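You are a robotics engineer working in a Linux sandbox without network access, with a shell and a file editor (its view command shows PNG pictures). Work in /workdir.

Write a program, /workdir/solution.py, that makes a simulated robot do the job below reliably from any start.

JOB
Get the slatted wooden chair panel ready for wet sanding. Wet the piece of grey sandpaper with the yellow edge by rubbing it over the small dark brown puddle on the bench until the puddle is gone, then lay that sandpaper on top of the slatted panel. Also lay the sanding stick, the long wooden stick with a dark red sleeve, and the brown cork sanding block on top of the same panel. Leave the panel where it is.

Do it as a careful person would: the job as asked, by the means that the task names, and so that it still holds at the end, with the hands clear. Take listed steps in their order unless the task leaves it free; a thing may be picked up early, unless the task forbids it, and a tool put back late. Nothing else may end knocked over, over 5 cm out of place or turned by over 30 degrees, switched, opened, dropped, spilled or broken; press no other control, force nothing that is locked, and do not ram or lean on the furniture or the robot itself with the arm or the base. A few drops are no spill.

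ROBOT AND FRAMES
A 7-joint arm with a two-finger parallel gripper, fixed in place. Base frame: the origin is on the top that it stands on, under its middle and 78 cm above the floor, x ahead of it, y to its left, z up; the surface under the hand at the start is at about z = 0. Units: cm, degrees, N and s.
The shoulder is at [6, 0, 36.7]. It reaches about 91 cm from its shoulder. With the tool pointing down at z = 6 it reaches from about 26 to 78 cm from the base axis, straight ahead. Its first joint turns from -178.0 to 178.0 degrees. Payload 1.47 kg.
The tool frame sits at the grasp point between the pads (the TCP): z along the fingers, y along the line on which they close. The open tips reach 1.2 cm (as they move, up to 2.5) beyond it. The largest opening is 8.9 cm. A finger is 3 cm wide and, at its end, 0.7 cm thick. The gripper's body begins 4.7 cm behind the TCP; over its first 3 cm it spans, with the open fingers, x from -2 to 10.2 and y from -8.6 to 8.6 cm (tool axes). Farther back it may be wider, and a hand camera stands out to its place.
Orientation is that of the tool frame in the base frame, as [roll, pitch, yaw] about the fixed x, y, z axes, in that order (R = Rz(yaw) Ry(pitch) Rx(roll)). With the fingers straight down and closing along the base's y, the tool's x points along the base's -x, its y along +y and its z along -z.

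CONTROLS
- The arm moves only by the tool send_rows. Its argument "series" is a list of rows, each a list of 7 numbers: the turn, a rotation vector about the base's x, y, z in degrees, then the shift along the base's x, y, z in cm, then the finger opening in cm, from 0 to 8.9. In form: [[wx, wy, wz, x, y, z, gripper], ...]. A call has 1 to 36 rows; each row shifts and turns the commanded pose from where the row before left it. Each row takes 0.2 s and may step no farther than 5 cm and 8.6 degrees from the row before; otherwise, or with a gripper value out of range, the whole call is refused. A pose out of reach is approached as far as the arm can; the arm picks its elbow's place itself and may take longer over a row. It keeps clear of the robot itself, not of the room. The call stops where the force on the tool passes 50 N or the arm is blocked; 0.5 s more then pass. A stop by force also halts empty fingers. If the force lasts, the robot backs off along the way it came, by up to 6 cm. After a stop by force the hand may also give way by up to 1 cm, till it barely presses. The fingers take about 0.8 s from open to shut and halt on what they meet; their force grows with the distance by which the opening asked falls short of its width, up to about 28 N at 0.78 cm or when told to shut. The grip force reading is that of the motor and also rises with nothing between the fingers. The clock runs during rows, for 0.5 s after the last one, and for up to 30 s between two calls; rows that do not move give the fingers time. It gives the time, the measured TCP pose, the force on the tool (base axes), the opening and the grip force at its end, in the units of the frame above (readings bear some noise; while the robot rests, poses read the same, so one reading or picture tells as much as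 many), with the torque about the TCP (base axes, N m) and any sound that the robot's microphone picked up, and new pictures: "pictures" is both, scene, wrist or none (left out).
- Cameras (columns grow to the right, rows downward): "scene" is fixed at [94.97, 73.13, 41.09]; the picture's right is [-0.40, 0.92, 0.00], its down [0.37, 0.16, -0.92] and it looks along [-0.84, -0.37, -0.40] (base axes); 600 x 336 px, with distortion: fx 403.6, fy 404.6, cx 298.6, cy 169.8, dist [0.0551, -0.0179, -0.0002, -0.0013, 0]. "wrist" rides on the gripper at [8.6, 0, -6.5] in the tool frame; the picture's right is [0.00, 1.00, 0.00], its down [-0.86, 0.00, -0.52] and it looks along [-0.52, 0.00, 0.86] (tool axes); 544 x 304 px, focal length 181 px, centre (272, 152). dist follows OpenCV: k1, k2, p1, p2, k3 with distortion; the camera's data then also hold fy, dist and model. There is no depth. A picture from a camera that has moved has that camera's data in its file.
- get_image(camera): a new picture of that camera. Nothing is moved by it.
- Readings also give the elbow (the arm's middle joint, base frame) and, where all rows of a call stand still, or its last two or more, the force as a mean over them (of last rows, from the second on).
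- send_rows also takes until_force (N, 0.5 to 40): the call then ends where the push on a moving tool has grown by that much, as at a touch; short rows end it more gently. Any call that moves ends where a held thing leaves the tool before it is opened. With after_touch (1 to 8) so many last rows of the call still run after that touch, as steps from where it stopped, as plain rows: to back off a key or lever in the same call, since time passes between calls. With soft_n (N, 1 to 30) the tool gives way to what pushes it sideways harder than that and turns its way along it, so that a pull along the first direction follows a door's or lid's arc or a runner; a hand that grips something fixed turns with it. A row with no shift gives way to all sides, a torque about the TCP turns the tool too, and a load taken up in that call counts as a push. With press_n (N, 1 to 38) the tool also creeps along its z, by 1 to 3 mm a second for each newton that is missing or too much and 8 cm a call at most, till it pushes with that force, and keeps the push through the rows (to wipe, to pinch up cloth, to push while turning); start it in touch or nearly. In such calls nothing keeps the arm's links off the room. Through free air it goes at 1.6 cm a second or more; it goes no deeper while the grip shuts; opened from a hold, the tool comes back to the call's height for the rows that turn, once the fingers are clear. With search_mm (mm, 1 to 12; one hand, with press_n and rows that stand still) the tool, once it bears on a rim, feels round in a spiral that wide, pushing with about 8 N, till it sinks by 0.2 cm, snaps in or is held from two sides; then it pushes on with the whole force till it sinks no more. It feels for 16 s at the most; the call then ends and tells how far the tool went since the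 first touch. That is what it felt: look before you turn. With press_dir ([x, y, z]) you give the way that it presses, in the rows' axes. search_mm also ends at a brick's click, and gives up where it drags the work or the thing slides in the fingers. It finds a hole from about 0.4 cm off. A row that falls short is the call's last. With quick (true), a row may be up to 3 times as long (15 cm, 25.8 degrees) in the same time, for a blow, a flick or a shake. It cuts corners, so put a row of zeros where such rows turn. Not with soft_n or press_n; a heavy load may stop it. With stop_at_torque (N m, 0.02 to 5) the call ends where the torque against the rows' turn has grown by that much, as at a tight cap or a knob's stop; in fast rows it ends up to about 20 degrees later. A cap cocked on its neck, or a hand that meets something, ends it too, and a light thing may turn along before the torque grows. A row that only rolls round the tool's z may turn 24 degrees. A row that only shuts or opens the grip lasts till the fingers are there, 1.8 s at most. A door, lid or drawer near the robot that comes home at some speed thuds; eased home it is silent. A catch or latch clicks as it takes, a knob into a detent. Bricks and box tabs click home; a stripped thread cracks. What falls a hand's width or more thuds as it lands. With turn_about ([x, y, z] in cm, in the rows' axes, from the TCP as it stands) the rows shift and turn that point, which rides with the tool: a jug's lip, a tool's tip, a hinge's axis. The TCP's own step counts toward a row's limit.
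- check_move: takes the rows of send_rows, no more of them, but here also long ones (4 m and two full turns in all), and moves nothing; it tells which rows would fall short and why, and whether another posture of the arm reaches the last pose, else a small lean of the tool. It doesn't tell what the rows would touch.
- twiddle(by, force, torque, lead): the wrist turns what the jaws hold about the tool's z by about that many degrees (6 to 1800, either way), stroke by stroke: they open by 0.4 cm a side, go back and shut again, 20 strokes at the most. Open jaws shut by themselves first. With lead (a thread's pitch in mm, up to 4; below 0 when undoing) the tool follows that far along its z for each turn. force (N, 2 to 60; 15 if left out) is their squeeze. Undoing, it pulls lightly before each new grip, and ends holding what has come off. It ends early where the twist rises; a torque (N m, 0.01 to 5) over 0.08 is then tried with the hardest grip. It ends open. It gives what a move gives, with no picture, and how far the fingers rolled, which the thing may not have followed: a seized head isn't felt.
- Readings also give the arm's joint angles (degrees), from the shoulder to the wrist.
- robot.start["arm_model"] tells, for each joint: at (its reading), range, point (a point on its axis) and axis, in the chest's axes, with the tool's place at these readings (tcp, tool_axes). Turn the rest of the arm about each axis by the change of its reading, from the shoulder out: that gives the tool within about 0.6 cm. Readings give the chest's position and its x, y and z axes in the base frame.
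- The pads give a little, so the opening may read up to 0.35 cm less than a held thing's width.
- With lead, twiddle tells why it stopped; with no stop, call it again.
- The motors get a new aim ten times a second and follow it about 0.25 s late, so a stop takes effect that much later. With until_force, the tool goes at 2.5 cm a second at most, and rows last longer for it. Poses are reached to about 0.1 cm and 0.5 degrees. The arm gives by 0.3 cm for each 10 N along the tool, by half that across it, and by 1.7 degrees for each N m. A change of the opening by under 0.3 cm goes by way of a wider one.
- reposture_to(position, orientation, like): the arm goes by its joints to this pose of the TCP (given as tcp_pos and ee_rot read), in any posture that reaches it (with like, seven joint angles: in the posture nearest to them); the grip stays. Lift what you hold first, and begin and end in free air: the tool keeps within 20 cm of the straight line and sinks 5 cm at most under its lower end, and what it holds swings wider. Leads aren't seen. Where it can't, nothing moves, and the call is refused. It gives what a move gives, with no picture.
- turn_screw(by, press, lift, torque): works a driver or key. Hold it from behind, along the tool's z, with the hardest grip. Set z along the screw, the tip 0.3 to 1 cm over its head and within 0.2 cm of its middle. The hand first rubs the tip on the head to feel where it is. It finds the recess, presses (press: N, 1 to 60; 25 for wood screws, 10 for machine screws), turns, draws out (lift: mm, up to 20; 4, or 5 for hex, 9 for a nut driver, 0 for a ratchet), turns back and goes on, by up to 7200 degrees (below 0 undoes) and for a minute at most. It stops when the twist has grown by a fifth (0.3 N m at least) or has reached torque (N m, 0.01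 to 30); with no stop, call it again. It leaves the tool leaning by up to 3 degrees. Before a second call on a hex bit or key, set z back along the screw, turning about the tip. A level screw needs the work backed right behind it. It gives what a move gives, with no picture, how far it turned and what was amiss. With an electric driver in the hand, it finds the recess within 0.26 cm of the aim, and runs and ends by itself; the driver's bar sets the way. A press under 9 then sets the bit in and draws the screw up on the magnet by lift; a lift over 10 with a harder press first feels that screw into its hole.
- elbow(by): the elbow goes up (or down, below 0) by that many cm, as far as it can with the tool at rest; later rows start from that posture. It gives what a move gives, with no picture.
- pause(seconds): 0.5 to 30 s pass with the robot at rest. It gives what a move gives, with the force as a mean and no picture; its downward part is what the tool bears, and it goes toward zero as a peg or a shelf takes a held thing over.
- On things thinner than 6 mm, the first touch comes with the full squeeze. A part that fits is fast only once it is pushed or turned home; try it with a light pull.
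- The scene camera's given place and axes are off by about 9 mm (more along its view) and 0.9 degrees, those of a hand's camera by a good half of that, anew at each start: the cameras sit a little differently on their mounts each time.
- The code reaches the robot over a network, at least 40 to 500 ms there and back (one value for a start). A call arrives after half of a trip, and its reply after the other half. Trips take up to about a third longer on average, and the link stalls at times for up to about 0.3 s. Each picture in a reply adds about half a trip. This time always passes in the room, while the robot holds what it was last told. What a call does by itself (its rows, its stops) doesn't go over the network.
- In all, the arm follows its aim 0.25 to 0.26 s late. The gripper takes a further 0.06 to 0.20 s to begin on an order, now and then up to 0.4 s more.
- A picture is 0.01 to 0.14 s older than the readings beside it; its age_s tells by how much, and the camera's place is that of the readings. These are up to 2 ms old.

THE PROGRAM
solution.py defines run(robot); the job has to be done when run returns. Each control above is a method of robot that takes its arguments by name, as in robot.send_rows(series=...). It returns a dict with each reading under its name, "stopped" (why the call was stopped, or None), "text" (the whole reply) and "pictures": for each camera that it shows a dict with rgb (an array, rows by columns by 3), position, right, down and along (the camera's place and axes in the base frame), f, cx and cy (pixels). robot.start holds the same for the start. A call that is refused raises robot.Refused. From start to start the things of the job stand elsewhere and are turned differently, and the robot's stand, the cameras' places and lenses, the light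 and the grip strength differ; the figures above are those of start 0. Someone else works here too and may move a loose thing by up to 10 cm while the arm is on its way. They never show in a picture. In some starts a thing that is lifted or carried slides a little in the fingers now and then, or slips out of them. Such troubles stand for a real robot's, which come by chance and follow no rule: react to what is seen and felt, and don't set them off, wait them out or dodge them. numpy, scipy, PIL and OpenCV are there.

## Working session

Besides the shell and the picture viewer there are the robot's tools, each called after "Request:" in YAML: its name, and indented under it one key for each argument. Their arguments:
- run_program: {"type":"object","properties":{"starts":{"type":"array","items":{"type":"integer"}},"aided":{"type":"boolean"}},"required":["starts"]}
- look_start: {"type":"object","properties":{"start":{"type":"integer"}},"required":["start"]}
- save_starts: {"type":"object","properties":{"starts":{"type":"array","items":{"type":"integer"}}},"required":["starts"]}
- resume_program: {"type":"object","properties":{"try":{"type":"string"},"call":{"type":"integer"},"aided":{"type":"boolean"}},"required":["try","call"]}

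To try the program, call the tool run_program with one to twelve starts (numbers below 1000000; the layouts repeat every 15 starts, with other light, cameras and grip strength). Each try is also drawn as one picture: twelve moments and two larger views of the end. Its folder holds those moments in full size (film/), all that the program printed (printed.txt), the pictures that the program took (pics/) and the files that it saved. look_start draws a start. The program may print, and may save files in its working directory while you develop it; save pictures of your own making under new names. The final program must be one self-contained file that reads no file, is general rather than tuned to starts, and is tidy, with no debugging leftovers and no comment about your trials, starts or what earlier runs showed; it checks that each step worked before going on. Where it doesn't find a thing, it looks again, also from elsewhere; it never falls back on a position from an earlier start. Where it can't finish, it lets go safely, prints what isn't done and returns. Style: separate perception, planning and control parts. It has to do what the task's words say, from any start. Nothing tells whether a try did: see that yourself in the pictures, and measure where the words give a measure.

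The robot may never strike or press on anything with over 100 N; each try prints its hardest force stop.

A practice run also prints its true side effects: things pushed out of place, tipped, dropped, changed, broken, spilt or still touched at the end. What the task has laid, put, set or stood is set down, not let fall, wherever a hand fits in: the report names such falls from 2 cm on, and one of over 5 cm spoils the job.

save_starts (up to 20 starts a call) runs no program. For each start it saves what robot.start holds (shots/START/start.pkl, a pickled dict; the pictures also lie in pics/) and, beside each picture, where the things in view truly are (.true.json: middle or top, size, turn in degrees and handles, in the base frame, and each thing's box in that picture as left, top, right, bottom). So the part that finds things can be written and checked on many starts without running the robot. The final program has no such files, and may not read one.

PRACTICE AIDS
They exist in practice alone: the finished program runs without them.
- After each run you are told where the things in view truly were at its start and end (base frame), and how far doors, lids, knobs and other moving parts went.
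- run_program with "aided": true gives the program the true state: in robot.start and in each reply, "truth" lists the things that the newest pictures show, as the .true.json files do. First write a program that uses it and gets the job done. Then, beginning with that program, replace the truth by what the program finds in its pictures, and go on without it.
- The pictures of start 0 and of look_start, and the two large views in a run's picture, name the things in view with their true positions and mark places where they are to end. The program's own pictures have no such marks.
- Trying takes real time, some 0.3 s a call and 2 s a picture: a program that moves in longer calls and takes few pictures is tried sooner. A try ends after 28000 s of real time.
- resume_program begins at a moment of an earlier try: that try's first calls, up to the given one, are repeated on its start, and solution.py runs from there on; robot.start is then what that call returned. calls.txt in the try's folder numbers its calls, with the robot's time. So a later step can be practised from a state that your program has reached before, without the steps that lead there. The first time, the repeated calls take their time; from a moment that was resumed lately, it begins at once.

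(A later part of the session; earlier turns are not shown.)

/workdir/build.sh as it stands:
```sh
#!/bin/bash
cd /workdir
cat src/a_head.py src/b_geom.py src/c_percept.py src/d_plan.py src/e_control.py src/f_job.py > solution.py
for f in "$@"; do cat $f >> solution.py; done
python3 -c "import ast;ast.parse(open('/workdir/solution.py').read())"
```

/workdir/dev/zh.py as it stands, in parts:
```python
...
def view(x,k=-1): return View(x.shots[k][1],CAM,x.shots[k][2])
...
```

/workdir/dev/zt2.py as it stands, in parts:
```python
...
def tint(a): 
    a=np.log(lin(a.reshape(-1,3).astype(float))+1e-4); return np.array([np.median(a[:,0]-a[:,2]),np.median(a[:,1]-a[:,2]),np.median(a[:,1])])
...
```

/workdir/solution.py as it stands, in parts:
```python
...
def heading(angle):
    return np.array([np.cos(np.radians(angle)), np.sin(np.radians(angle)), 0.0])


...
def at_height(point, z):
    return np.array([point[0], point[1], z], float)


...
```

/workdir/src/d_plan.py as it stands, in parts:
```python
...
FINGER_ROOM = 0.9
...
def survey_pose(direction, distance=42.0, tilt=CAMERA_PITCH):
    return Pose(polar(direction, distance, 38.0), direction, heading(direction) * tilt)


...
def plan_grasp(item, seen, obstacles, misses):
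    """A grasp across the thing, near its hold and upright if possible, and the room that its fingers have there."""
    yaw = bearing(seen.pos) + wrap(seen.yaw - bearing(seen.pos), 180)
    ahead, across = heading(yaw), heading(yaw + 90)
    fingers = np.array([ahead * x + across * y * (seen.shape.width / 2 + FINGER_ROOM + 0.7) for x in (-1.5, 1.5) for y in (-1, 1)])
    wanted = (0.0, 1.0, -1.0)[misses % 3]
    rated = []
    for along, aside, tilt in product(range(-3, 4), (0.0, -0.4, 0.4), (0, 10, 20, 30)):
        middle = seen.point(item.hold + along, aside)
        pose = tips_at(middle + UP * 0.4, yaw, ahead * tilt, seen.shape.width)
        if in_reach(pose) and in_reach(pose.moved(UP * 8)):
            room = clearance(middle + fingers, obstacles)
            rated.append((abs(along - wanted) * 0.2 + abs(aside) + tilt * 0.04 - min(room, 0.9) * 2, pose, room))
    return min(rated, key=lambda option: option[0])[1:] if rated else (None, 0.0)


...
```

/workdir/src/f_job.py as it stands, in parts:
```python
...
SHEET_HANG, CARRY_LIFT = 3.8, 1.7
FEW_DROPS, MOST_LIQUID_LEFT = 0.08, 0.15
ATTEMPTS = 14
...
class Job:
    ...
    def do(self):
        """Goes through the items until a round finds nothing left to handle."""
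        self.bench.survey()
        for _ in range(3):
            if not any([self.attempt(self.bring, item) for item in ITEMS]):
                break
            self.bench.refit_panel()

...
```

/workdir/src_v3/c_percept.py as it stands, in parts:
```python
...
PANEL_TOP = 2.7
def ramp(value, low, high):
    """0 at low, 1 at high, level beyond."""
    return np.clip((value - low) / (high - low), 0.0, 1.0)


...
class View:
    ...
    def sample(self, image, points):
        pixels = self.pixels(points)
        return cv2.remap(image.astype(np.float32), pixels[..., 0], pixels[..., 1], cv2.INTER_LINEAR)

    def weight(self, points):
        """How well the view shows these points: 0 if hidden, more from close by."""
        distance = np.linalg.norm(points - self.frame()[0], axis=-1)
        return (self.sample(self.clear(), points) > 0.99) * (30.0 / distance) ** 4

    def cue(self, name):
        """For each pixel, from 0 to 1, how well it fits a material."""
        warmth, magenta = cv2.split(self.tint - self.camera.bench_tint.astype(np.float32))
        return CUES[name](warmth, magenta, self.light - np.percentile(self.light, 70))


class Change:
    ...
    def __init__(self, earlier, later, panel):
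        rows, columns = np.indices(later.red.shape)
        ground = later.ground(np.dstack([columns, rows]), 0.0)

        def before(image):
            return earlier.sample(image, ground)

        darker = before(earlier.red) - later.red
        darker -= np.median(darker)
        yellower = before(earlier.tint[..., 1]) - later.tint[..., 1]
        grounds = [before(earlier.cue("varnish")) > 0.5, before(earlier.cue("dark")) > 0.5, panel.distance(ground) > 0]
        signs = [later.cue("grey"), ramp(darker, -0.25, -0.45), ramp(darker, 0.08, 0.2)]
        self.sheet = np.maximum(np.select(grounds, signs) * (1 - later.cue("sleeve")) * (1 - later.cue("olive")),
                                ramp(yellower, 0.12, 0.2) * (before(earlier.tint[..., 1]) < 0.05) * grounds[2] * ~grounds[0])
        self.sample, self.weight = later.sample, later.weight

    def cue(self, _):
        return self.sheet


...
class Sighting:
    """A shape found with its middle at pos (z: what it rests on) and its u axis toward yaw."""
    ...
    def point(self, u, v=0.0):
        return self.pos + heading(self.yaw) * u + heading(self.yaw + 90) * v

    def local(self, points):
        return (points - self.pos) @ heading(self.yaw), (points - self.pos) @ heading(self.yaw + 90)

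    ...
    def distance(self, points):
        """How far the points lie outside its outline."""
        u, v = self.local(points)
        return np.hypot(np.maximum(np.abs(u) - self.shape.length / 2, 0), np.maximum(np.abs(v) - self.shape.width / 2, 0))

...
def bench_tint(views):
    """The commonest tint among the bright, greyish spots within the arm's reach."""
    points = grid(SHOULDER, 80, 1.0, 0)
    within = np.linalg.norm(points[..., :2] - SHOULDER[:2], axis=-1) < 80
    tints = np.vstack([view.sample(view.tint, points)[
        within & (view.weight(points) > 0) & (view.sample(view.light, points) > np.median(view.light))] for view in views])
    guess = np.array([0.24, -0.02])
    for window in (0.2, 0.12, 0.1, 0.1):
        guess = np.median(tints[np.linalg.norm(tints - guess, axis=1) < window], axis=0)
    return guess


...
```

Request:
run_program:
  starts: [0,1,2,3,4,5,7,8,9]
  aided: true

```text
start 0: the program ran to its end; ended at 373 s after 137 calls; force stops 0; side effects: none; picture: runs/042_start0/film.png
truly, at the start (base frame, cm): grey sandpaper middle [49.0, 63.6, 0.2], its own corners [[51.4, 70.0, 0.4], [44.2, 67.3, 0.2], [46.9, 57.9, 1.1], [54.2, 59.6, 0.0]], 100% lying open; slatted chair panel middle [10.0, 45.8, 1.4], turned 92.0 degrees; sanding stick middle [35.3, 51.8, 1.4], turned -82.0 degrees; sanding block middle [39.9, 16.6, 1.5], turned -8.0 degrees
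truly, at the end (base frame, cm): grey sandpaper middle [2.0, 50.6, 3.4], its own corners [[-0.9, 56.5, 3.1], [-2.4, 49.4, 3.6], [3.7, 45.2, 4.8], [7.1, 51.1, 2.7]], 76% lying open; slatted chair panel middle [10.0, 45.8, 1.4], turned 92.0 degrees; sanding stick middle [12.2, 46.1, 4.1], turned -88.0 degrees; sanding block middle [20.1, 40.0, 4.2], turned 91.0 degrees
FAULT midwipe
Done.
bring_sheet:Slipped@36 left0.096 left0.047 bring_tool:Missed@106

start 1: the program ran to its end; ended at 288 s after 109 calls; force stops 0; side effects: none; picture: runs/042_start1/film.png
truly, at the start (base frame, cm): grey sandpaper middle [49.0, 63.6, 0.2], its own corners [[51.4, 70.0, 0.4], [44.2, 67.3, 0.2], [46.9, 57.9, 1.1], [54.2, 59.6, 0.0]], 100% lying open; slatted chair panel middle [10.0, 45.8, 1.4], turned 92.0 degrees; sanding stick middle [36.2, 50.7, 1.4], turned -80.0 degrees; sanding block middle [39.0, 19.6, 1.5], turned -146.0 degrees
truly, at the end (base frame, cm): grey sandpaper middle [1.5, 52.9, 3.3], its own corners [[-0.9, 59.1, 3.5], [-3.8, 51.9, 2.8], [3.7, 47.2, 3.6], [7.3, 53.8, 3.9]], 97% lying open; slatted chair panel middle [10.0, 45.8, 1.4], turned 92.0 degrees; sanding stick middle [12.1, 46.3, 4.1], turned -88.0 degrees; sanding block middle [20.3, 39.8, 4.2], turned -88.0 degrees
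FAULT halfwipe
Done.
left0.089 left0.025

start 2: the program ran to its end; ended at 298 s after 138 calls; force stops 0; side effects: none; picture: runs/042_start2/film.png
truly, at the start (base frame, cm): grey sandpaper middle [54.0, 63.6, 0.2], its own corners [[56.4, 70.0, 0.4], [49.2, 67.3, 0.2], [51.9, 57.9, 1.1], [59.2, 59.6, 0.0]], 100% lying open; slatted chair panel middle [15.0, 45.8, 1.4], turned 92.0 degrees; sanding stick middle [37.9, 56.2, 1.4], turned 87.0 degrees; sanding block middle [41.8, 24.1, 1.5], turned 117.0 degrees
truly, at the end (base frame, cm): grey sandpaper middle [6.7, 53.2, 3.3], its own corners [[4.6, 59.6, 3.8], [1.5, 52.6, 2.7], [8.2, 47.4, 3.4], [12.5, 53.4, 3.1]], 94% lying open; slatted chair panel middle [15.0, 45.8, 1.4], turned 92.0 degrees; sanding stick middle [17.2, 44.9, 4.1], turned 91.0 degrees; sanding block middle [25.3, 39.9, 4.2], turned 92.0 degrees
FAULT edge
Done.
left0.010 bring_tool:Missed@76 bring_tool:Missed@83 bring_tool:Slipped@94

start 3: the program ran to its end; ended at 361 s after 153 calls; force stops 0; side effects: none; picture: runs/042_start3/film.png
truly, at the start (base frame, cm): grey sandpaper middle [54.0, 63.6, 0.2], its own corners [[56.4, 70.0, 0.4], [49.2, 67.3, 0.2], [51.9, 57.9, 1.1], [59.2, 59.6, 0.0]], 100% lying open; slatted chair panel middle [15.0, 45.8, 1.4], turned 92.0 degrees; sanding stick middle [40.5, 48.0, 1.4], turned 93.0 degrees; sanding block middle [42.4, 16.9, 1.5], turned -100.0 degrees
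truly, at the end (base frame, cm): grey sandpaper middle [7.0, 53.2, 3.3], its own corners [[5.1, 59.6, 3.9], [1.8, 52.8, 2.7], [8.1, 47.4, 3.4], [12.8, 53.0, 2.9]], 92% lying open; slatted chair panel middle [15.0, 45.8, 1.4], turned 92.0 degrees; sanding stick middle [17.1, 45.1, 4.1], turned 92.0 degrees; sanding block middle [25.5, 39.8, 4.2], turned -88.0 degrees
FAULT edge
Done.
left0.001 bring_tool:Missed@75 bring_tool:Missed@82 bring_tool:Missed@89 bring_tool:Missed@96 bring_tool:Slipped@124

start 4: the program ran to its end; ended at 252 s after 96 calls; force stops 0; side effects: none; picture: runs/042_start4/film.png
truly, at the start (base frame, cm): grey sandpaper middle [59.0, 63.6, 0.2], its own corners [[61.4, 70.0, 0.4], [54.2, 67.3, 0.2], [56.9, 57.9, 1.1], [64.2, 59.6, 0.0]], 100% lying open; slatted chair panel middle [20.0, 45.8, 1.4], turned 92.0 degrees; sanding stick middle [46.2, 50.7, 1.4], turned -80.0 degrees; sanding block middle [49.0, 23.3, 1.5], turned -46.0 degrees
truly, at the end (base frame, cm): grey sandpaper middle [10.7, 53.2, 3.3], its own corners [[7.9, 59.4, 3.2], [5.3, 52.1, 2.8], [12.0, 47.6, 3.5], [16.6, 53.6, 4.2]], 97% lying open; slatted chair panel middle [20.0, 45.8, 1.4], turned 92.0 degrees; sanding stick middle [21.8, 46.0, 4.1], turned -88.0 degrees; sanding block middle [30.1, 39.8, 4.2], turned 92.0 degrees
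FAULT halfwipe
Done.
left0.047

start 5: the program ran to its end; ended at 255 s after 107 calls; force stops 0; side effects: none; picture: runs/042_start5/film.png
truly, at the start (base frame, cm): grey sandpaper middle [59.0, 63.6, 0.2], its own corners [[61.4, 70.0, 0.4], [54.2, 67.3, 0.2], [56.9, 57.9, 1.1], [64.2, 59.6, 0.0]], 100% lying open; slatted chair panel middle [20.0, 45.8, 1.4], turned 92.0 degrees; sanding stick middle [48.5, 53.3, 1.4], turned 101.0 degrees; sanding block middle [52.9, 24.0, 1.5], turned 154.0 degrees
truly, at the end (base frame, cm): grey sandpaper middle [12.7, 54.8, 3.5], its own corners [[9.0, 60.2, 2.7], [9.2, 52.5, 2.7], [13.0, 49.8, 4.7], [17.9, 54.6, 3.1]], 75% lying open; slatted chair panel middle [20.0, 45.8, 1.4], turned 92.0 degrees; sanding stick middle [22.1, 45.4, 4.1], turned 92.0 degrees; sanding block middle [30.4, 39.8, 4.2], turned -88.0 degrees
FAULT onstick
Done.
left0.023 bring_sheet:Slipped@45

start 7: the program ran to its end; ended at 290 s after 128 calls; force stops 0; side effects: none; picture: runs/042_start7/film.png
truly, at the start (base frame, cm): grey sandpaper middle [49.0, 63.6, 0.2], its own corners [[51.4, 70.0, 0.4], [44.2, 67.3, 0.2], [46.9, 57.9, 1.1], [54.2, 59.6, 0.0]], 100% lying open; slatted chair panel middle [10.0, 45.8, 1.4], turned 92.0 degrees; sanding stick middle [33.6, 50.9, 1.4], turned -85.0 degrees; sanding block middle [42.7, 24.6, 1.5], turned 69.0 degrees
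truly, at the end (base frame, cm): grey sandpaper middle [0.6, 53.1, 3.3], its own corners [[-1.1, 59.5, 4.1], [-4.8, 53.0, 2.7], [2.1, 47.1, 3.2], [6.5, 53.3, 3.0]], 96% lying open; slatted chair panel middle [10.0, 45.8, 1.4], turned 92.0 degrees; sanding stick middle [12.2, 46.4, 4.1], turned -88.0 degrees; sanding block middle [20.4, 39.9, 4.2], turned 92.0 degrees
FAULT blockedge
Done.
left0.021 bring_tool:Missed@92 bring_tool:Missed@99

start 8: the program ran to its end; ended at 277 s after 110 calls; force stops 0; side effects: none; picture: runs/042_start8/film.png
truly, at the start (base frame, cm): grey sandpaper middle [62.0, 28.0, 0.2], its own corners [[68.2, 30.9, 0.4], [61.2, 34.1, 0.2], [56.4, 25.5, 1.1], [62.8, 21.5, 0.0]], 100% lying open; slatted chair panel middle [21.7, 43.0, 1.4], turned 47.0 degrees; sanding stick middle [48.5, 28.5, 1.4], turned 51.0 degrees; sanding block middle [24.5, 8.0, 1.5], turned -94.0 degrees; crumpled sandpaper scrap middle [58.3, -0.4, 0.4], its own corners [[59.9, 0.0, 0.1], [57.7, 1.1, 0.0], [56.6, -0.9, 0.0], [59.1, -1.8, 0.1]], 100% lying open; crumpled paper scrap middle [63.6, 0.9, 0.6], its own corners [[65.8, 3.4, 0.3], [61.9, 4.2, 0.4], [61.4, -2.0, 0.0], [66.0, -2.4, 0.1]], 100% lying open
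truly, at the end (base frame, cm): grey sandpaper middle [22.1, 53.7, 4.3], its own corners [[24.0, 58.7, 7.3], [19.3, 55.3, 2.7], [21.7, 50.2, 6.3], [24.9, 54.0, 3.5]], 44% lying open; slatted chair panel middle [21.7, 43.0, 1.4], turned 47.0 degrees; sanding stick middle [23.0, 41.0, 4.1], turned 46.0 degrees; sanding block middle [25.1, 31.5, 4.2], turned -133.0 degrees
FAULT midwipe
Done.
bring_sheet:Slipped@34 left0.052

start 9: the program ran to its end; ended at 297 s after 109 calls; force stops 0; side effects: none; picture: runs/042_start9/film.png
truly, at the start (base frame, cm): grey sandpaper middle [54.0, 63.6, 0.2], its own corners [[56.4, 70.0, 0.4], [49.2, 67.3, 0.2], [51.9, 57.9, 1.1], [59.2, 59.6, 0.0]], 100% lying open; slatted chair panel middle [15.0, 45.8, 1.4], turned 92.0 degrees; sanding stick middle [41.2, 50.7, 1.4], turned -80.0 degrees; sanding block middle [38.8, 19.3, 1.5], turned 96.0 degrees
truly, at the end (base frame, cm): grey sandpaper middle [6.5, 53.4, 3.4], its own corners [[4.6, 59.8, 4.1], [1.4, 52.9, 2.7], [7.7, 47.6, 3.4], [12.1, 53.4, 3.0]], 89% lying open; slatted chair panel middle [15.0, 45.8, 1.4], turned 92.0 degrees; sanding stick middle [17.1, 46.3, 4.1], turned -88.0 degrees; sanding block middle [25.6, 40.1, 4.2], turned 91.0 degrees
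FAULT halfwipe2
Done.
left0.164 left0.024
```

```bash
cd /workdir; sed -n '/^69 /,/^128 /p' runs/042_start3/log.txt | grep -vE "locate/look/travel|find_loose None" | sed -E 's/paper\[[^]]*\] //; s/ block.*//; s/bring_tool\///; s/in row.*/STOP/' | cut -c1-150 | head -90
```

```text
71 t198.9 bring/locate/look/grip p[32.73, 41.9, 17.9] F[-0.2, 0.2, -0.7] w8.82 g0.0   stick[33.6, 45.9, 1.4]y92 t0
   # find_loose L37 [33.8 46.5  0. ] y92 s0.72
   # plan_grasp pose[33.7 48.5  2.9] y92 l0 0.0
72 t203.4 f/pick/travel p[33.82, 48.43, 11.97] F[-0.4, -0.3, 0.6] w4.58 g0.1   
73 t204.4 pick/still_there/look/grip p[33.8, 48.4, 11.97] F[0.1, 0.5, -0.5] w4.58 g0.0   stick[33.6, 45.9, 1.4]y92 t0
   # still_there True
74 t206.6 bring/f/pick p[33.73, 48.54, 7.25] F[0.2, -0.5, -0.3] w4.58 g0.0   
75 t208.8 f/pick/touch_down p[33.76, 48.48, 5.06] F[0.1, 0.3, 1.1] w4.58 g0.0 STOP
   # bring_tool raised Missed()
78 t213.4 bring/locate/look/grip p[29.81, 39.81, 17.97] F[0.0, 0.5, -0.4] w8.88 g0.1   stick[33.6, 45.9, 1.4]y92 t0
   # find_loose L37 [33.8 46.6  0. ] y92 s0.71
   # plan_grasp pose[33.7 49.6  2.9] y92 l0 0.0
79 t217.8 pick/draw_clear/travel p[33.41, 46.65, 10.95] F[0.5, 0.3, -0.4] w0.0 g15.1   
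80 t218.9 f/pick/draw_clear p[33.53, 46.69, 7.0] F[0.4, 0.0, -0.1] w0.0 g15.2   
81 t221.3 pick/draw_clear/touch_down p[33.52, 46.71, 5.18] F[0.0, -0.3, 0.7] w0.0 g15.2 STOP
82 t223.9 f/pick/draw_clear p[36.77, 46.89, 5.27] F[0.0, -0.8, 6.1] w0.0 g15.4   
   # bring_tool raised Missed()
   # off [-0.07 -0.19 -0.36]
   # off [-0.13 -0.09 -0.42]
85 t228.8 bring/locate/look/grip p[29.68, 39.88, 17.61] F[0.3, 0.6, 0.1] w8.85 g0.0   stick[35.2, 46.0, 1.4]y92 t59
   # off [-0.11 -0.08 -0.43]
   # find_loose L37 [35.1 47.   0. ] y92 s0.79
   # plan_grasp pose[35.1 48.   2.9] y92 l0 0.0
86 t233.3 f/pick/travel p[35.08, 47.91, 11.59] F[0.4, -0.6, -0.1] w4.61 g0.2   
87 t234.3 pick/still_there/look/grip p[35.06, 47.9, 11.6] F[0.8, 0.3, -1.0] w4.61 g0.0   stick[35.2, 46.0, 1.4]y92 t59
   # still_there True
88 t236.4 bring/f/pick p[34.99, 47.85, 7.1] F[-1.1, 0.6, 0.3] w4.61 g0.0   
   # off [-0.09 -0.13 -0.28]
89 t238.4 f/pick/touch_down p[35.02, 47.88, 5.03] F[-0.3, -0.9, 1.5] w4.61 g0.1 STOP
   # bring_tool raised Missed()
92 t243.0 bring/locate/look/grip p[30.9, 40.25, 18.02] F[0.3, 0.0, -0.1] w8.83 g0.0   stick[35.2, 46.0, 1.4]y92 t59
   # find_loose L37 [35.3 47.   0. ] y92 s0.81
   # plan_grasp pose[35.6 49.   2.9] y92 l0 0.225
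93 t247.3 pick/draw_clear/travel p[34.87, 46.78, 11.04] F[-0.6, 0.7, 0.5] w0.0 g15.5   
94 t248.4 f/pick/draw_clear p[34.82, 46.76, 6.85] F[0.0, 0.8, -0.3] w0.0 g15.6   
   # off [-0.14 -0.2  -0.28]
95 t250.9 pick/draw_clear/touch_down p[34.87, 46.96, 5.25] F[0.5, -0.8, 0.6] w0.0 g15.0 STOP
96 t253.3 f/pick/draw_clear p[38.2, 47.2, 5.28] F[0.4, -0.7, 4.3] w0.0 g15.3   
   # bring_tool raised Missed()
99 t258.2 bring/locate/look/grip p[31.03, 40.14, 17.83] F[0.2, 0.4, 0.0] w8.87 g0.0   stick[36.9, 46.3, 1.4]y92 t121
   # find_loose L37 [36.9 47.1  0. ] y92 s0.79
   # plan_grasp pose[36.8 50.1  2.9] y92 l0 1.476
100 t263.1 f/pick/travel p[36.7, 50.05, 11.45] F[-0.3, 0.0, 0.2] w4.6 g0.0   
   # off [-0.09 -0.07 -0.43]
101 t264.1 pick/still_there/look/grip p[36.71, 50.02, 11.46] F[-0.3, 0.5, 0.1] w4.6 g0.1   stick[36.9, 46.3, 1.4]y92 t121
   # off [-0.08 -0.1  -0.42]
   # still_there True
102 t266.2 bring/f/pick p[36.68, 49.92, 7.06] F[0.7, -0.1, -0.1] w4.6 g0.0   
   # off [-0.11 -0.2  -0.32]
103 t268.8 f/pick/touch_down p[36.59, 50.01, 2.57] F[0.5, -0.2, 0.3] w4.6 g0.1   
   # off [-0.2  -0.11 -0.31]
104 t270.6 pick/squeeze/grip p[36.59, 50.01, 2.6] F[0.9, -0.6, 0.3] w2.77 g21.1   
   # off [-0.2  -0.11 -0.28]
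105 t272.0 pick/squeeze/grip p[36.59, 50.01, 2.6] F[0.4, 1.5, 0.0] w2.77 g21.0   
   # off [-0.2  -0.11 -0.28]
   # highest_under 2.7
106 t273.4 bring/f/carry p[36.55, 50.06, 7.0] F[-0.1, 0.1, -1.3] w2.77 g21.1   
   # off [-0.24 -0.06 -0.28]
107 t275.8 bring/f/carry p[16.91, 49.0, 6.99] F[0.0, 0.2, -0.9] w2.77 g20.6   
   # off [-0.18  0.08 -0.29]
108 t278.2 bring/f/touch_down p[16.94, 48.97, 5.29] F[-0.3, 0.2, -0.2] w2.77 g20.8 STOP
109 t280.2 bring/f/grip p[16.93, 48.8, 5.26] F[-0.3, 0.6, 0.6] w4.34 g0.0   
110 t281.7 bring/f/bring_tool p[16.8, 48.81, 10.3] F[-1.0, 0.4, -1.2] w4.34 g0.2   
113 t285.5 bring/locate/look/grip p[16.13, 41.68, 21.69] F[0.7, -0.4, 0.4] w8.89 g0.1   stick[17.1, 45.1, 4.1]y92 t121
   # find_loose L37 [17.2 45.6  2.7] y92 s0.75
   # off [-0.03 -0.32 -0.14]
115 t290.7 bring/locate/look/grip p[41.83, 16.59, 20.03] F[-0.6, 0.9, -1.0] w8.89 g0.0   stick[17.1, 45.1, 4.1]y92 t121
   # off [-0.05 -0.27 -0.14]
   # find_loose L11 [42.5 16.8  0. ] y80 s0.99
   # plan_grasp pose[42.5 16.8  2.4] y80 l0 4.058
116 t293.3 f/pick/travel p[42.63, 16.64, 11.3] F[-0.7, 0.4, -0.3] w7.96 g0.2   
117 t294.3 pick/still_there/look/grip p[42.6, 16.64, 11.3] F[0.4, -0.1, -1.3] w7.96 g0.1   stick[17.1, 45.1, 4.1]y92 t121
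   # still_there True
118 t295.9 bring/f/pick p[42.45, 16.64, 6.8] F[-0.3, 0.9, -0.3] w7.96 g0.1   
119 t298.5 f/pick/touch_down p[42.49, 16.67, 2.38] F[-0.6, -0.8, 0.0] w7.96 g0.0   
120 t300.4 pick/squeeze/grip p[42.44, 16.65, 2.36] F[0.5, 0.5, 0.3] w6.2 g20.5   
121 t301.8 pick/squeeze/grip p[42.44, 16.65, 2.36] F[-0.4, -0.5, 0.2] w6.2 g20.9   
   # highest_under 2.7
122 t303.2 bring/f/carry p[42.47, 16.74, 6.8] F[0.2, -0.3, 0.4] w5.19 g0.3   
123 t304.2 carry/confirm_hold/squeeze/grip p[42.5, 16.75, 6.8] F[0.2, 0.3, -1.0] w0.0 g15.0 STOP
124 t305.6 carry/confirm_hold/squeeze/grip p[42.5, 16.75, 6.8] F[0.5, -0.2, 0.3] w0.0 g15.9   
   # bring_tool raised Slipped()
127 t310.2 bring/locate/look/grip p[41.97, 16.38, 20.2] F[-0.5, 0.8, -0.5] w8.84 g0.0   stick[17.1, 45.1, 4.1]y92 t121
   # find_loose L11 [42.5 16.9  0. ] y80 s0.99
   # plan_grasp pose[42.5 16.9  2.4] y80 l0 4.062
128 t312.9 f/pick/travel p[42.51, 16.86, 11.33] F[-0.1, 0.1, 0.2] w7.92 g0.0   
```

```bash
cd /workdir; sed -i 's/FEW_DROPS, MOST_LIQUID_LEFT = 0.08, 0.15/FEW_DROPS, MOST_LIQUID_LEFT = 0.05, 0.15/' src/f_job.py; ./build.sh; awk 'length>120{print FILENAME": "FNR": "length": "$0}' src/*.py; python3 -m pyflakes solution.py 2>&1 | head; python3 - <<'EOF'
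import ast,re
s=open('/workdir/solution.py').read(); t=ast.parse(s)
names=set()
for n in ast.walk(t):
    if isinstance(n,(ast.FunctionDef,ast.ClassDef)): names.add(n.name)
for n in t.body:
    if isinstance(n,ast.Assign):
        for x in ast.walk(n.targets[0]):
            if isinstance(x,ast.Name): names.add(x.id)
    if isinstance(n,(ast.Import,ast.ImportFrom)): names|={a.asname or a.name for a in n.names}
print([n for n in names if len(re.findall(r'\b%s\b'%n,s))<2])
for f in ast.walk(t):
    if isinstance(f,ast.FunctionDef):
        used={x.id for x in ast.walk(f) if isinstance(x,ast.Name) and isinstance(x.ctx,ast.Load)}
        for a in f.args.args:
            if a.arg not in used and a.arg not in('self','_'): print('unused arg',f.name,a.arg)
        for x in ast.walk(f):
            if isinstance(x,ast.Name) and isinstance(x.ctx,ast.Store) and x.id not in used and x.id!='_': print('unused var',f.name,x.id)
EOF
grep -n -B3 -A3 "^# -----" solution.py | head -60
```

```text
src/c_percept.py: 59: 123:         finger = [(x, half + y, tip - z) for x in (-1.7, 1.7) for y, z in ((-0.2, -0.2), (1.0, -0.2), (1.8, 6), (-0.2, 6))]
src/c_percept.py: 102: 125:                                 ramp(yellower, 0.12, 0.2) * (before(earlier.tint[..., 1]) < 0.05) * grounds[2] * ~grounds[0])
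src/c_percept.py: 110: 123:     "varnish": lambda warmth, magenta, light: ramp(warmth, 0.25, 0.42) * ramp(magenta, 0.2, 0.1) * ramp(light, -1.2, -0.9),
src/c_percept.py: 142: 129:             cover = ramp(np.minimum(u - u0, u1 - u), -cell / 2, cell / 2) * ramp(np.minimum(v - v0, v1 - v), -cell / 2, cell / 2)
src/c_percept.py: 172: 122:         return np.hypot(np.maximum(np.abs(u) - self.shape.length / 2, 0), np.maximum(np.abs(v) - self.shape.width / 2, 0))
src/c_percept.py: 183: 127:             (cue, -weight * 0.3, u0, u1, v1 + seam, v1 + seam + rim), (cue, -weight * 0.3, u0, u1, v0 - seam - rim, v0 - seam),
src/c_percept.py: 184: 127:             (cue, -weight * 0.2, u1 + seam, u1 + seam + rim, v0, v1), (cue, -weight * 0.2, u0 - seam - rim, u0 - seam, v0, v1))
src/c_percept.py: 228: 122:     """The best fit of a shape that rests at centre's height, with its middle within reach and at points where(points)."""
src/c_percept.py: 253: 123:         within & (view.weight(points) > 0) & (view.sample(view.light, points) > np.median(view.light))] for view in views])
src/c_percept.py: 305: 121:     bare = cv2.inpaint(np.clip(bare * 100 + 100, 0, 255).astype(np.uint8), puddle.astype(np.uint8), 8, cv2.INPAINT_TELEA)
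src/d_plan.py: 38: 125: WIDE_SURVEY = [survey_pose(d, 52.0) for d in range(100, -81, -36)] + [survey_pose(d, 45.0, 5.0) for d in range(-80, 101, 45)]
src/d_plan.py: 76: 131:     fingers = np.array([ahead * x + across * y * (seen.shape.width / 2 + FINGER_ROOM + 0.7) for x in (-1.5, 1.5) for y in (-1, 1)])
src/d_plan.py: 92: 122:     return Sighting(item.shape, at_height(panel.point(u, v * np.sign(panel.local(source)[1])), PANEL_TOP), panel.yaw, 1.0)
src/f_job.py: 315: 121:         """At its own spot an item is out of the others' way; after two tries for that, anywhere on the panel will do."""
python3.13: No module named pyflakes
[]
11-from scipy import ndimage, optimize
12-from scipy.spatial.transform import Rotation
13-
14:# ---------------------------------------------------------------------------------------------------- geometry
15-
16-SHOULDER = np.array([6.0, 0.0, 36.7])
17-UP = np.array([0.0, 0.0, 1.0])
--
104-    return pose.moved(-tip_offset(pose, opening))
105-
106-
107:# -------------------------------------------------------------------------------------------------- perception
108-
109-PANEL_TOP = 2.7
110-
--
423-    return float(share), points[np.unravel_index(gathered.argmax(), gathered.shape)]
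424-
425-
426:# ---------------------------------------------------------------------------------------------------- planning
427-
428-ARM_SPAN, WRIST_TO_TCP, WRIST_OFFSET = 64.9, 24.7, 7.6
429-FINGER_ROOM = 0.9
--
553-    """How far before site a stroke toward side can begin, so that the sheet has room."""
554-    return next((d for d in range(5, 0, -1) if clearance(site - side * d, obstacles) > 5.0), 0)
555-
556:# ----------------------------------------------------------------------------------------------------- control
557-
558-ROW_SHIFT, ROW_TURN, ROWS_PER_CALL = 4.8, 8.2, 36
559-SAFE_HEIGHT = 11.0
--
657-            self.travel(goal)
658-
659-
660:# --------------------------------------------------------------------------------------------------------- job
661-
662-DOWN = [0, 0, -1]
663-LOOSE_OPENING, DRAW_LENGTH = 1.0, 10.0
```

```bash
cd /workdir; rm -rf src_v4; cp -r src src_v4; python3 - <<'EOF'
def edit(p,*pairs):
    s=open(p).read()
    for a,b in pairs:
        assert s.count(a)==1,(p,a,s.count(a)); s=s.replace(a,b)
    open(p,'w').write(s)
edit('src/c_percept.py',
('''        finger = [(x, half + y, tip - z) for x in (-1.7, 1.7) for y, z in ((-0.2, -0.2), (1.0, -0.2), (1.8, 6), (-0.2, 6))]
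        knuckle = [(x, y, z) for x in (-1.7, 1.8) for y, z in ((half - 0.3, tip - 4.5), (half + 1.8, tip - 4.5),
                                                               (half / 2 + 4.5, -6), (0, -6))]
''','''        finger = [(x, half + y, tip - z) for x in (-1.7, 1.7)
                  for y, z in ((-0.2, -0.2), (1.0, -0.2), (1.8, 6), (-0.2, 6))]
        knuckle = [(x, y, z) for x in (-1.7, 1.8)
                   for y, z in ((half - 0.3, tip - 4.5), (half + 1.8, tip - 4.5), (half / 2 + 4.5, -6), (0, -6))]
'''),
('''        grounds = [before(earlier.cue("varnish")) > 0.5, before(earlier.cue("dark")) > 0.5, panel.distance(ground) > 0]
        signs = [later.cue("grey"), ramp(darker, -0.25, -0.45), ramp(darker, 0.08, 0.2)]
        self.sheet = np.maximum(np.select(grounds, signs) * (1 - later.cue("sleeve")) * (1 - later.cue("olive")),
                                ramp(yellower, 0.12, 0.2) * (before(earlier.tint[..., 1]) < 0.05) * grounds[2] * ~grounds[0])
''','''        varnish, dark = before(earlier.cue("varnish")) > 0.5, before(earlier.cue("dark")) > 0.5
        off_panel = panel.distance(ground) > 0
        grey_part = np.select([varnish, dark, off_panel],
                              [later.cue("grey"), ramp(darker, -0.25, -0.45), ramp(darker, 0.08, 0.2)])
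        yellow_edge = ramp(yellower, 0.12, 0.2) * (before(earlier.tint[..., 1]) < 0.05) * off_panel * ~varnish
        self.sheet = np.maximum(grey_part * (1 - later.cue("sleeve")) * (1 - later.cue("olive")), yellow_edge)
'''),
('''    "varnish": lambda warmth, magenta, light: ramp(warmth, 0.25, 0.42) * ramp(magenta, 0.2, 0.1) * ramp(light, -1.2, -0.9),
''','''    "varnish": lambda warmth, magenta, light: (ramp(warmth, 0.25, 0.42) * ramp(magenta, 0.2, 0.1)
                                               * ramp(light, -1.2, -0.9)),
'''),
('''            cover = ramp(np.minimum(u - u0, u1 - u), -cell / 2, cell / 2) * ramp(np.minimum(v - v0, v1 - v), -cell / 2, cell / 2)
''','''            cover = (ramp(np.minimum(u - u0, u1 - u), -cell / 2, cell / 2)
                     * ramp(np.minimum(v - v0, v1 - v), -cell / 2, cell / 2))
'''),
('''        return np.hypot(np.maximum(np.abs(u) - self.shape.length / 2, 0), np.maximum(np.abs(v) - self.shape.width / 2, 0))
''','''        return np.hypot(np.maximum(abs(u) - self.shape.length / 2, 0), np.maximum(abs(v) - self.shape.width / 2, 0))
'''),
('''            (cue, -weight * 0.3, u0, u1, v1 + seam, v1 + seam + rim), (cue, -weight * 0.3, u0, u1, v0 - seam - rim, v0 - seam),
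            (cue, -weight * 0.2, u1 + seam, u1 + seam + rim, v0, v1), (cue, -weight * 0.2, u0 - seam - rim, u0 - seam, v0, v1))
''','''            (cue, -weight * 0.3, u0, u1, v1 + seam, v1 + seam + rim),
            (cue, -weight * 0.3, u0, u1, v0 - seam - rim, v0 - seam),
            (cue, -weight * 0.2, u1 + seam, u1 + seam + rim, v0, v1),
            (cue, -weight * 0.2, u0 - seam - rim, u0 - seam, v0, v1))
'''),
('''"""The best fit of a shape that rests at centre's height, with its middle within reach and at points where(points)."""''',
 '''"""The best fit of a shape that rests at centre's height, with its middle within reach and allowed by where."""'''),
('''    tints = np.vstack([view.sample(view.tint, points)[
        within & (view.weight(points) > 0) & (view.sample(view.light, points) > np.median(view.light))] for view in views])
''','''
    def bright(view):
        return within & (view.weight(points) > 0) & (view.sample(view.light, points) > np.median(view.light))

    tints = np.vstack([view.sample(view.tint, points)[bright(view)] for view in views])
'''),
('''    bare = cv2.inpaint(np.clip(bare * 100 + 100, 0, 255).astype(np.uint8), puddle.astype(np.uint8), 8, cv2.INPAINT_TELEA)
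''','''    bare = np.clip(bare * 100 + 100, 0, 255).astype(np.uint8)
    bare = cv2.inpaint(bare, puddle.astype(np.uint8), 8, cv2.INPAINT_TELEA)
'''))
edit('src/d_plan.py',
('''WIDE_SURVEY = [survey_pose(d, 52.0) for d in range(100, -81, -36)] + [survey_pose(d, 45.0, 5.0) for d in range(-80, 101, 45)]
''','''WIDE_SURVEY = ([survey_pose(d, 52.0) for d in range(100, -81, -36)]
               + [survey_pose(d, 45.0, 5.0) for d in range(-80, 101, 45)])
'''),
('''    ahead, across = heading(yaw), heading(yaw + 90)
    fingers = np.array([ahead * x + across * y * (seen.shape.width / 2 + FINGER_ROOM + 0.7) for x in (-1.5, 1.5) for y in (-1, 1)])
''','''    ahead, outward = heading(yaw), heading(yaw + 90) * (seen.shape.width / 2 + FINGER_ROOM + 0.7)
    fingers = np.array([ahead * x + outward * y for x in (-1.5, 1.5) for y in (-1, 1)])
'''),
('''    return Sighting(item.shape, at_height(panel.point(u, v * np.sign(panel.local(source)[1])), PANEL_TOP), panel.yaw, 1.0)
''','''    middle = panel.point(u, v * np.sign(panel.local(source)[1]))
    return Sighting(item.shape, at_height(middle, PANEL_TOP), panel.yaw, 1.0)
'''),
('> 5.0), 0)\n\n','> 5.0), 0)\n\n\n'))
edit('src/f_job.py',
('''"""At its own spot an item is out of the others' way; after two tries for that, anywhere on the panel will do."""''',
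 '''"""At its own spot an item is out of the others' way; failing that twice, anywhere on the panel will do."""'''))
EOF
./build.sh; awk 'length>120{print FILENAME": "FNR": "length}' solution.py; grep -niE "trial|start [0-9]|layout|truth|debug|pickle|open\(|print\(" solution.py; wc -l solution.py; cp solution.py final_candidate_1.py; md5sum solution.py
```

```text
1024:            print("Trouble:", trouble)
1044:    print("Not done: " + "; ".join(job.not_done()) if job.not_done() else "Done.")
1044 solution.py
d0f9ce01d6190eda133d1f0c55cfc4e4  solution.py
```

Request:
run_program:
  starts: [2000,2001,2002,2003,2004,2005,2006,2007,2008,2009,2010,2011]

```text
start 2000: the program ran to its end; ended at 236 s after 89 calls; force stops 0; side effects: none; picture: runs/043_start2000/film.png
truly, at the start (base frame, cm): grey sandpaper middle [59.0, 63.6, 0.2], its own corners [[61.4, 70.0, 0.4], [54.2, 67.3, 0.2], [56.9, 57.9, 1.1], [64.2, 59.6, 0.0]], 100% lying open; slatted chair panel middle [20.0, 45.8, 1.4], turned 92.0 degrees; sanding stick middle [48.5, 53.3, 1.4], turned 101.0 degrees; sanding block middle [52.9, 24.0, 1.5], turned 154.0 degrees
truly, at the end (base frame, cm): grey sandpaper middle [10.6, 52.9, 3.3], its own corners [[7.9, 59.0, 3.8], [5.3, 51.8, 3.2], [11.9, 47.3, 3.2], [16.5, 53.2, 3.7]], 98% lying open; slatted chair panel middle [20.0, 45.8, 1.4], turned 92.0 degrees; sanding stick middle [21.9, 45.1, 4.1], turned 92.0 degrees; sanding block middle [30.2, 39.7, 4.2], turned -88.0 degrees
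Done.

start 2001: the program ran to its end; ended at 240 s after 101 calls; force stops 0; side effects: none; picture: runs/043_start2001/film.png
truly, at the start (base frame, cm): grey sandpaper middle [54.0, 63.6, 0.2], its own corners [[56.4, 70.0, 0.4], [49.2, 67.3, 0.2], [51.9, 57.9, 1.1], [59.2, 59.6, 0.0]], 100% lying open; slatted chair panel middle [15.0, 45.8, 1.4], turned 92.0 degrees; sanding stick middle [41.0, 48.1, 1.4], turned 100.0 degrees; sanding block middle [40.3, 21.0, 1.5], turned -122.0 degrees
truly, at the end (base frame, cm): grey sandpaper middle [6.7, 53.3, 3.3], its own corners [[4.7, 59.5, 4.2], [1.6, 52.5, 2.7], [8.3, 47.6, 3.1], [12.4, 54.0, 2.7]], 94% lying open; slatted chair panel middle [15.0, 45.8, 1.4], turned 92.0 degrees; sanding stick middle [17.2, 45.2, 4.1], turned 92.0 degrees; sanding block middle [25.4, 40.0, 4.2], turned -88.0 degrees
Done.

start 2002: the program ran to its end; ended at 229 s after 90 calls; force stops 0; side effects: none; picture: runs/043_start2002/film.png
truly, at the start (base frame, cm): grey sandpaper middle [49.0, 63.6, 0.2], its own corners [[51.4, 70.0, 0.4], [44.2, 67.3, 0.2], [46.9, 57.9, 1.1], [54.2, 59.6, 0.0]], 100% lying open; slatted chair panel middle [10.0, 45.8, 1.4], turned 92.0 degrees; sanding stick middle [33.6, 50.9, 1.4], turned -85.0 degrees; sanding block middle [42.7, 24.6, 1.5], turned 69.0 degrees
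truly, at the end (base frame, cm): grey sandpaper middle [1.6, 53.3, 3.3], its own corners [[-0.8, 59.6, 4.0], [-3.6, 52.5, 2.7], [3.3, 47.5, 3.3], [7.4, 53.8, 2.7]], 93% lying open; slatted chair panel middle [10.0, 45.8, 1.4], turned 92.0 degrees; sanding stick middle [12.4, 46.2, 4.1], turned -88.0 degrees; sanding block middle [20.6, 39.8, 4.2], turned 92.0 degrees
Done.

start 2003: the program ran to its end; ended at 385 s after 119 calls; force stops 0; side effects: none; picture: runs/043_start2003/film.png
truly, at the start (base frame, cm): grey sandpaper middle [62.0, 28.0, 0.2], its own corners [[68.2, 30.9, 0.4], [61.2, 34.1, 0.2], [56.4, 25.5, 1.1], [62.8, 21.5, 0.0]], 100% lying open; slatted chair panel middle [21.7, 43.0, 1.4], turned 47.0 degrees; sanding stick middle [48.5, 28.5, 1.4], turned 51.0 degrees; sanding block middle [24.5, 8.0, 1.5], turned -94.0 degrees; crumpled sandpaper scrap middle [58.3, -0.4, 0.4], its own corners [[59.9, 0.0, 0.1], [57.7, 1.1, 0.0], [56.6, -0.9, 0.0], [59.1, -1.8, 0.1]], 100% lying open; crumpled paper scrap middle [63.6, 0.9, 0.6], its own corners [[65.8, 3.4, 0.3], [61.9, 4.2, 0.4], [61.4, -2.0, 0.0], [66.0, -2.4, 0.1]], 100% lying open
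truly, at the end (base frame, cm): grey sandpaper middle [22.2, 54.4, 3.9], its own corners [[24.7, 59.7, 6.5], [19.0, 57.6, 2.8], [20.9, 49.9, 5.5], [26.3, 53.2, 2.9]], 67% lying open; slatted chair panel middle [21.7, 43.0, 1.4], turned 47.0 degrees; sanding stick middle [23.0, 41.1, 4.1], turned 47.0 degrees; sanding block middle [25.1, 31.8, 4.2], turned -131.0 degrees
Done.

start 2004: the program ran to its end; ended at 288 s after 104 calls; force stops 0; side effects: none; picture: runs/043_start2004/film.png
truly, at the start (base frame, cm): grey sandpaper middle [54.0, 63.6, 0.2], its own corners [[56.4, 70.0, 0.4], [49.2, 67.3, 0.2], [51.9, 57.9, 1.1], [59.2, 59.6, 0.0]], 100% lying open; slatted chair panel middle [15.0, 45.8, 1.4], turned 92.0 degrees; sanding stick middle [41.2, 50.7, 1.4], turned -80.0 degrees; sanding block middle [38.8, 19.3, 1.5], turned 96.0 degrees
truly, at the end (base frame, cm): grey sandpaper middle [7.4, 53.8, 3.4], its own corners [[4.9, 60.0, 3.9], [2.3, 52.8, 2.7], [9.1, 48.1, 3.9], [13.1, 54.2, 3.2]], 92% lying open; slatted chair panel middle [15.0, 45.8, 1.4], turned 92.0 degrees; sanding stick middle [17.1, 46.1, 4.1], turned -88.0 degrees; sanding block middle [25.6, 39.9, 4.2], turned 92.0 degrees
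Done.

start 2005: the program ran to its end; ended at 251 s after 90 calls; force stops 0; side effects: none; picture: runs/043_start2005/film.png
truly, at the start (base frame, cm): grey sandpaper middle [49.0, 63.6, 0.2], its own corners [[51.4, 70.0, 0.4], [44.2, 67.3, 0.2], [46.9, 57.9, 1.1], [54.2, 59.6, 0.0]], 100% lying open; slatted chair panel middle [10.0, 45.8, 1.4], turned 92.0 degrees; sanding stick middle [32.0, 47.1, 1.4], turned -92.0 degrees; sanding block middle [43.1, 20.0, 1.5], turned -119.0 degrees
truly, at the end (base frame, cm): grey sandpaper middle [-0.3, 52.9, 3.7], its own corners [[-2.1, 58.6, 6.4], [-5.1, 52.5, 3.2], [0.8, 47.7, 4.6], [4.9, 53.8, 2.8]], 78% lying open; slatted chair panel middle [10.0, 45.8, 1.4], turned 92.0 degrees; sanding stick middle [12.5, 46.4, 4.1], turned -88.0 degrees; sanding block middle [20.7, 40.0, 4.2], turned -88.0 degrees
Done.

start 2006: the program ran to its end; ended at 215 s after 90 calls; force stops 0; side effects: none; picture: runs/043_start2006/film.png
truly, at the start (base frame, cm): grey sandpaper middle [49.0, 63.6, 0.2], its own corners [[51.4, 70.0, 0.4], [44.2, 67.3, 0.2], [46.9, 57.9, 1.1], [54.2, 59.6, 0.0]], 100% lying open; slatted chair panel middle [10.0, 45.8, 1.4], turned 92.0 degrees; sanding stick middle [34.7, 51.6, 1.4], turned 90.0 degrees; sanding block middle [41.2, 25.5, 1.5], turned -149.0 degrees; crumpled sandpaper scrap middle [66.6, 40.9, 0.4], its own corners [[67.4, 42.3, 0.1], [65.0, 41.5, 0.0], [65.7, 39.3, 0.0], [68.0, 40.5, 0.1]], 100% lying open; crumpled paper scrap middle [69.4, 45.5, 0.6], its own corners [[69.1, 48.9, 0.3], [65.9, 46.7, 0.4], [69.8, 42.0, 0.0], [73.3, 44.9, 0.1]], 100% lying open
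truly, at the end (base frame, cm): grey sandpaper middle [1.5, 53.3, 3.4], its own corners [[-0.9, 59.5, 4.4], [-3.9, 52.5, 3.2], [3.7, 47.7, 3.8], [7.3, 54.2, 3.9]], 97% lying open; slatted chair panel middle [10.0, 45.8, 1.4], turned 92.0 degrees; sanding stick middle [12.3, 45.1, 4.1], turned 92.0 degrees; sanding block middle [20.6, 40.1, 4.2], turned -88.0 degrees
Done.

start 2007: the program ran to its end; ended at 220 s after 90 calls; force stops 0; side effects: none; picture: runs/043_start2007/film.png
truly, at the start (base frame, cm): grey sandpaper middle [54.0, 63.6, 0.2], its own corners [[56.4, 70.0, 0.4], [49.2, 67.4, 0.2], [51.9, 57.9, 1.1], [59.2, 59.6, 0.0]], 100% lying open; slatted chair panel middle [15.0, 45.8, 1.4], turned 92.0 degrees; sanding stick middle [41.2, 50.7, 1.4], turned -80.0 degrees; sanding block middle [46.0, 21.2, 1.5], turned 170.0 degrees
truly, at the end (base frame, cm): grey sandpaper middle [6.9, 53.1, 3.3], its own corners [[4.7, 59.4, 3.7], [1.5, 52.5, 2.7], [8.5, 47.3, 3.4], [12.8, 53.3, 3.5]], 98% lying open; slatted chair panel middle [15.0, 45.8, 1.4], turned 92.0 degrees; sanding stick middle [17.2, 46.3, 4.1], turned -88.0 degrees; sanding block middle [25.3, 39.9, 4.2], turned -88.0 degrees
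Done.

start 2008: the program ran to its end; ended at 240 s after 89 calls; force stops 0; side effects: none; picture: runs/043_start2008/film.png
truly, at the start (base frame, cm): grey sandpaper middle [54.0, 63.6, 0.2], its own corners [[56.4, 70.0, 0.4], [49.2, 67.3, 0.2], [51.9, 57.9, 1.1], [59.2, 59.6, 0.0]], 100% lying open; slatted chair panel middle [15.0, 45.8, 1.4], turned 92.0 degrees; sanding stick middle [36.2, 32.8, 1.4], turned -90.0 degrees; sanding block middle [47.7, 20.9, 1.5], turned 37.0 degrees
truly, at the end (base frame, cm): grey sandpaper middle [7.1, 53.1, 3.3], its own corners [[5.1, 59.5, 3.7], [1.7, 52.7, 2.7], [8.4, 47.3, 3.3], [13.0, 53.1, 3.5]], 95% lying open; slatted chair panel middle [15.0, 45.8, 1.4], turned 92.0 degrees; sanding stick middle [17.5, 46.6, 4.1], turned -88.0 degrees; sanding block middle [25.4, 40.0, 4.2], turned 92.0 degrees
Done.

start 2009: the program ran to its end; ended at 231 s after 90 calls; force stops 0; side effects: none; picture: runs/043_start2009/film.png
truly, at the start (base frame, cm): grey sandpaper middle [54.0, 63.6, 0.2], its own corners [[56.4, 70.0, 0.4], [49.2, 67.3, 0.2], [51.9, 57.9, 1.1], [59.2, 59.6, 0.0]], 100% lying open; slatted chair panel middle [15.0, 45.8, 1.4], turned 92.0 degrees; sanding stick middle [44.7, 54.5, 1.4], turned -87.0 degrees; sanding block middle [43.6, 25.6, 1.5], turned -156.0 degrees
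truly, at the end (base frame, cm): grey sandpaper middle [6.2, 53.4, 3.3], its own corners [[4.0, 59.8, 3.7], [1.0, 52.7, 2.7], [7.6, 47.6, 3.5], [12.1, 53.5, 2.7]], 93% lying open; slatted chair panel middle [15.0, 45.8, 1.4], turned 92.0 degrees; sanding stick middle [17.0, 46.3, 4.1], turned -88.0 degrees; sanding block middle [25.1, 40.0, 4.2], turned -88.0 degrees
Done.

start 2010: the program ran to its end; ended at 220 s after 90 calls; force stops 0; side effects: none; picture: runs/043_start2010/film.png
truly, at the start (base frame, cm): grey sandpaper middle [49.0, 63.6, 0.2], its own corners [[51.4, 70.0, 0.4], [44.2, 67.4, 0.2], [46.9, 57.9, 1.1], [54.2, 59.6, 0.0]], 100% lying open; slatted chair panel middle [10.0, 45.8, 1.4], turned 92.0 degrees; sanding stick middle [35.3, 51.8, 1.4], turned -82.0 degrees; sanding block middle [39.9, 16.6, 1.5], turned -8.0 degrees; crumpled sandpaper scrap middle [66.5, 41.0, 0.4], its own corners [[67.4, 42.4, 0.1], [65.0, 41.5, 0.0], [65.7, 39.4, 0.0], [68.0, 40.5, 0.1]], 100% lying open
truly, at the end (base frame, cm): grey sandpaper middle [1.7, 53.4, 3.3], its own corners [[-1.2, 59.5, 3.9], [-3.3, 52.2, 2.7], [3.8, 47.8, 3.7], [7.4, 54.3, 3.5]], 93% lying open; slatted chair panel middle [10.0, 45.8, 1.4], turned 92.0 degrees; sanding stick middle [12.1, 46.1, 4.1], turned -88.0 degrees; sanding block middle [20.6, 40.1, 4.2], turned 92.0 degrees
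Done.

start 2011: the program ran to its end; ended at 254 s after 102 calls; force stops 0; side effects: none; picture: runs/043_start2011/film.png
truly, at the start (base frame, cm): grey sandpaper middle [49.0, 63.6, 0.2], its own corners [[51.4, 70.0, 0.4], [44.2, 67.4, 0.2], [46.9, 57.9, 1.1], [54.2, 59.6, 0.0]], 100% lying open; slatted chair panel middle [10.0, 45.8, 1.4], turned 92.0 degrees; sanding stick middle [36.2, 50.7, 1.4], turned -80.0 degrees; sanding block middle [39.0, 19.6, 1.5], turned -146.0 degrees
truly, at the end (base frame, cm): grey sandpaper middle [1.9, 53.1, 3.3], its own corners [[-0.3, 59.4, 4.2], [-3.2, 52.4, 2.7], [3.8, 47.4, 3.2], [7.6, 53.6, 3.1]], 93% lying open; slatted chair panel middle [10.0, 45.8, 1.4], turned 92.0 degrees; sanding stick middle [12.4, 46.3, 4.1], turned -88.0 degrees; sanding block middle [20.5, 40.0, 4.2], turned -88.0 degrees
Done.
```

```bash
cd /workdir; ls runs/043_start2003 runs/043_start2003/pics runs/043_start2003/film | tr '\n' ' '; echo; cat runs/043_start2003/pics/$(ls runs/043_start2003/pics | grep wrist.json | head -1); echo; cat runs/043_start2003/printed.txt; sed -n 28,50p runs/043_start2003/calls.txt | cut -c1-200
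```

```text
runs/043_start2003: calls.txt film film.png pics printed.txt solution.py  runs/043_start2003/film: 00_0s.png 01_23s.png 02_65s.png 03_87s.png 04_110s.png 05_137s.png 06_153s.png 07_195s.png 08_235s.png 09_282s.png 10_332s.png 11_385s.png  runs/043_start2003/pics: 000_scene.json 000_scene.png 000_wrist.json 000_wrist.png 004_wrist.json 004_wrist.png 006_wrist.json 006_wrist.png 009_wrist.json 009_wrist.png 011_wrist.json 011_wrist.png 014_wrist.json 014_wrist.png 017_wrist.json 017_wrist.png 019_wrist.json 019_wrist.png 022_wrist.json 022_wrist.png 024_wrist.json 024_wrist.png 027_wrist.json 027_wrist.png 056_wrist.json 056_wrist.png 077_wrist.json 077_wrist.png 096_wrist.json 096_wrist.png 106_wrist.json 106_wrist.png 108_wrist.json 108_wrist.png 110_wrist.json 110_wrist.png 124_wrist.json 124_wrist.png 126_wrist.json 126_wrist.png 128_wrist.json 128_wrist.png 141_wrist.json 141_wrist.png 143_wrist.json 143_wrist.png 146_wrist.json 146_wrist.png 148_wrist.json 148_wrist.png 150_wrist.json 150_wrist.png 
{"position": [39.74, 22.73, 30.37], "right": [0.001, 1.0, 0.0003], "down": [0.8556, -0.0009, 0.5176], "along": [0.5176, -0.0002, -0.8556], "f": 180.7, "cx": 272.0, "cy": 152.0, "age_s": 0.019}
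Done.
28 87.0 s send_rows
29 88.5 s send_rows
30 92.4 s send_rows
31 93.9 s send_rows
32 102.1 s send_rows
33 105.8 s send_rows
34 109.7 s pause
35 113.5 s send_rows
36 121.7 s send_rows
37 129.8 s send_rows
38 136.9 s send_rows
39 138.8 s send_rows
40 140.3 s send_rows
41 142.1 s send_rows
42 144.8 s send_rows
43 147.1 s send_rows
44 148.7 s send_rows
45 152.6 s send_rows
46 158.7 s send_rows
47 166.9 s send_rows
48 170.6 s send_rows
49 174.5 s pause
50 178.4 s send_rows
```

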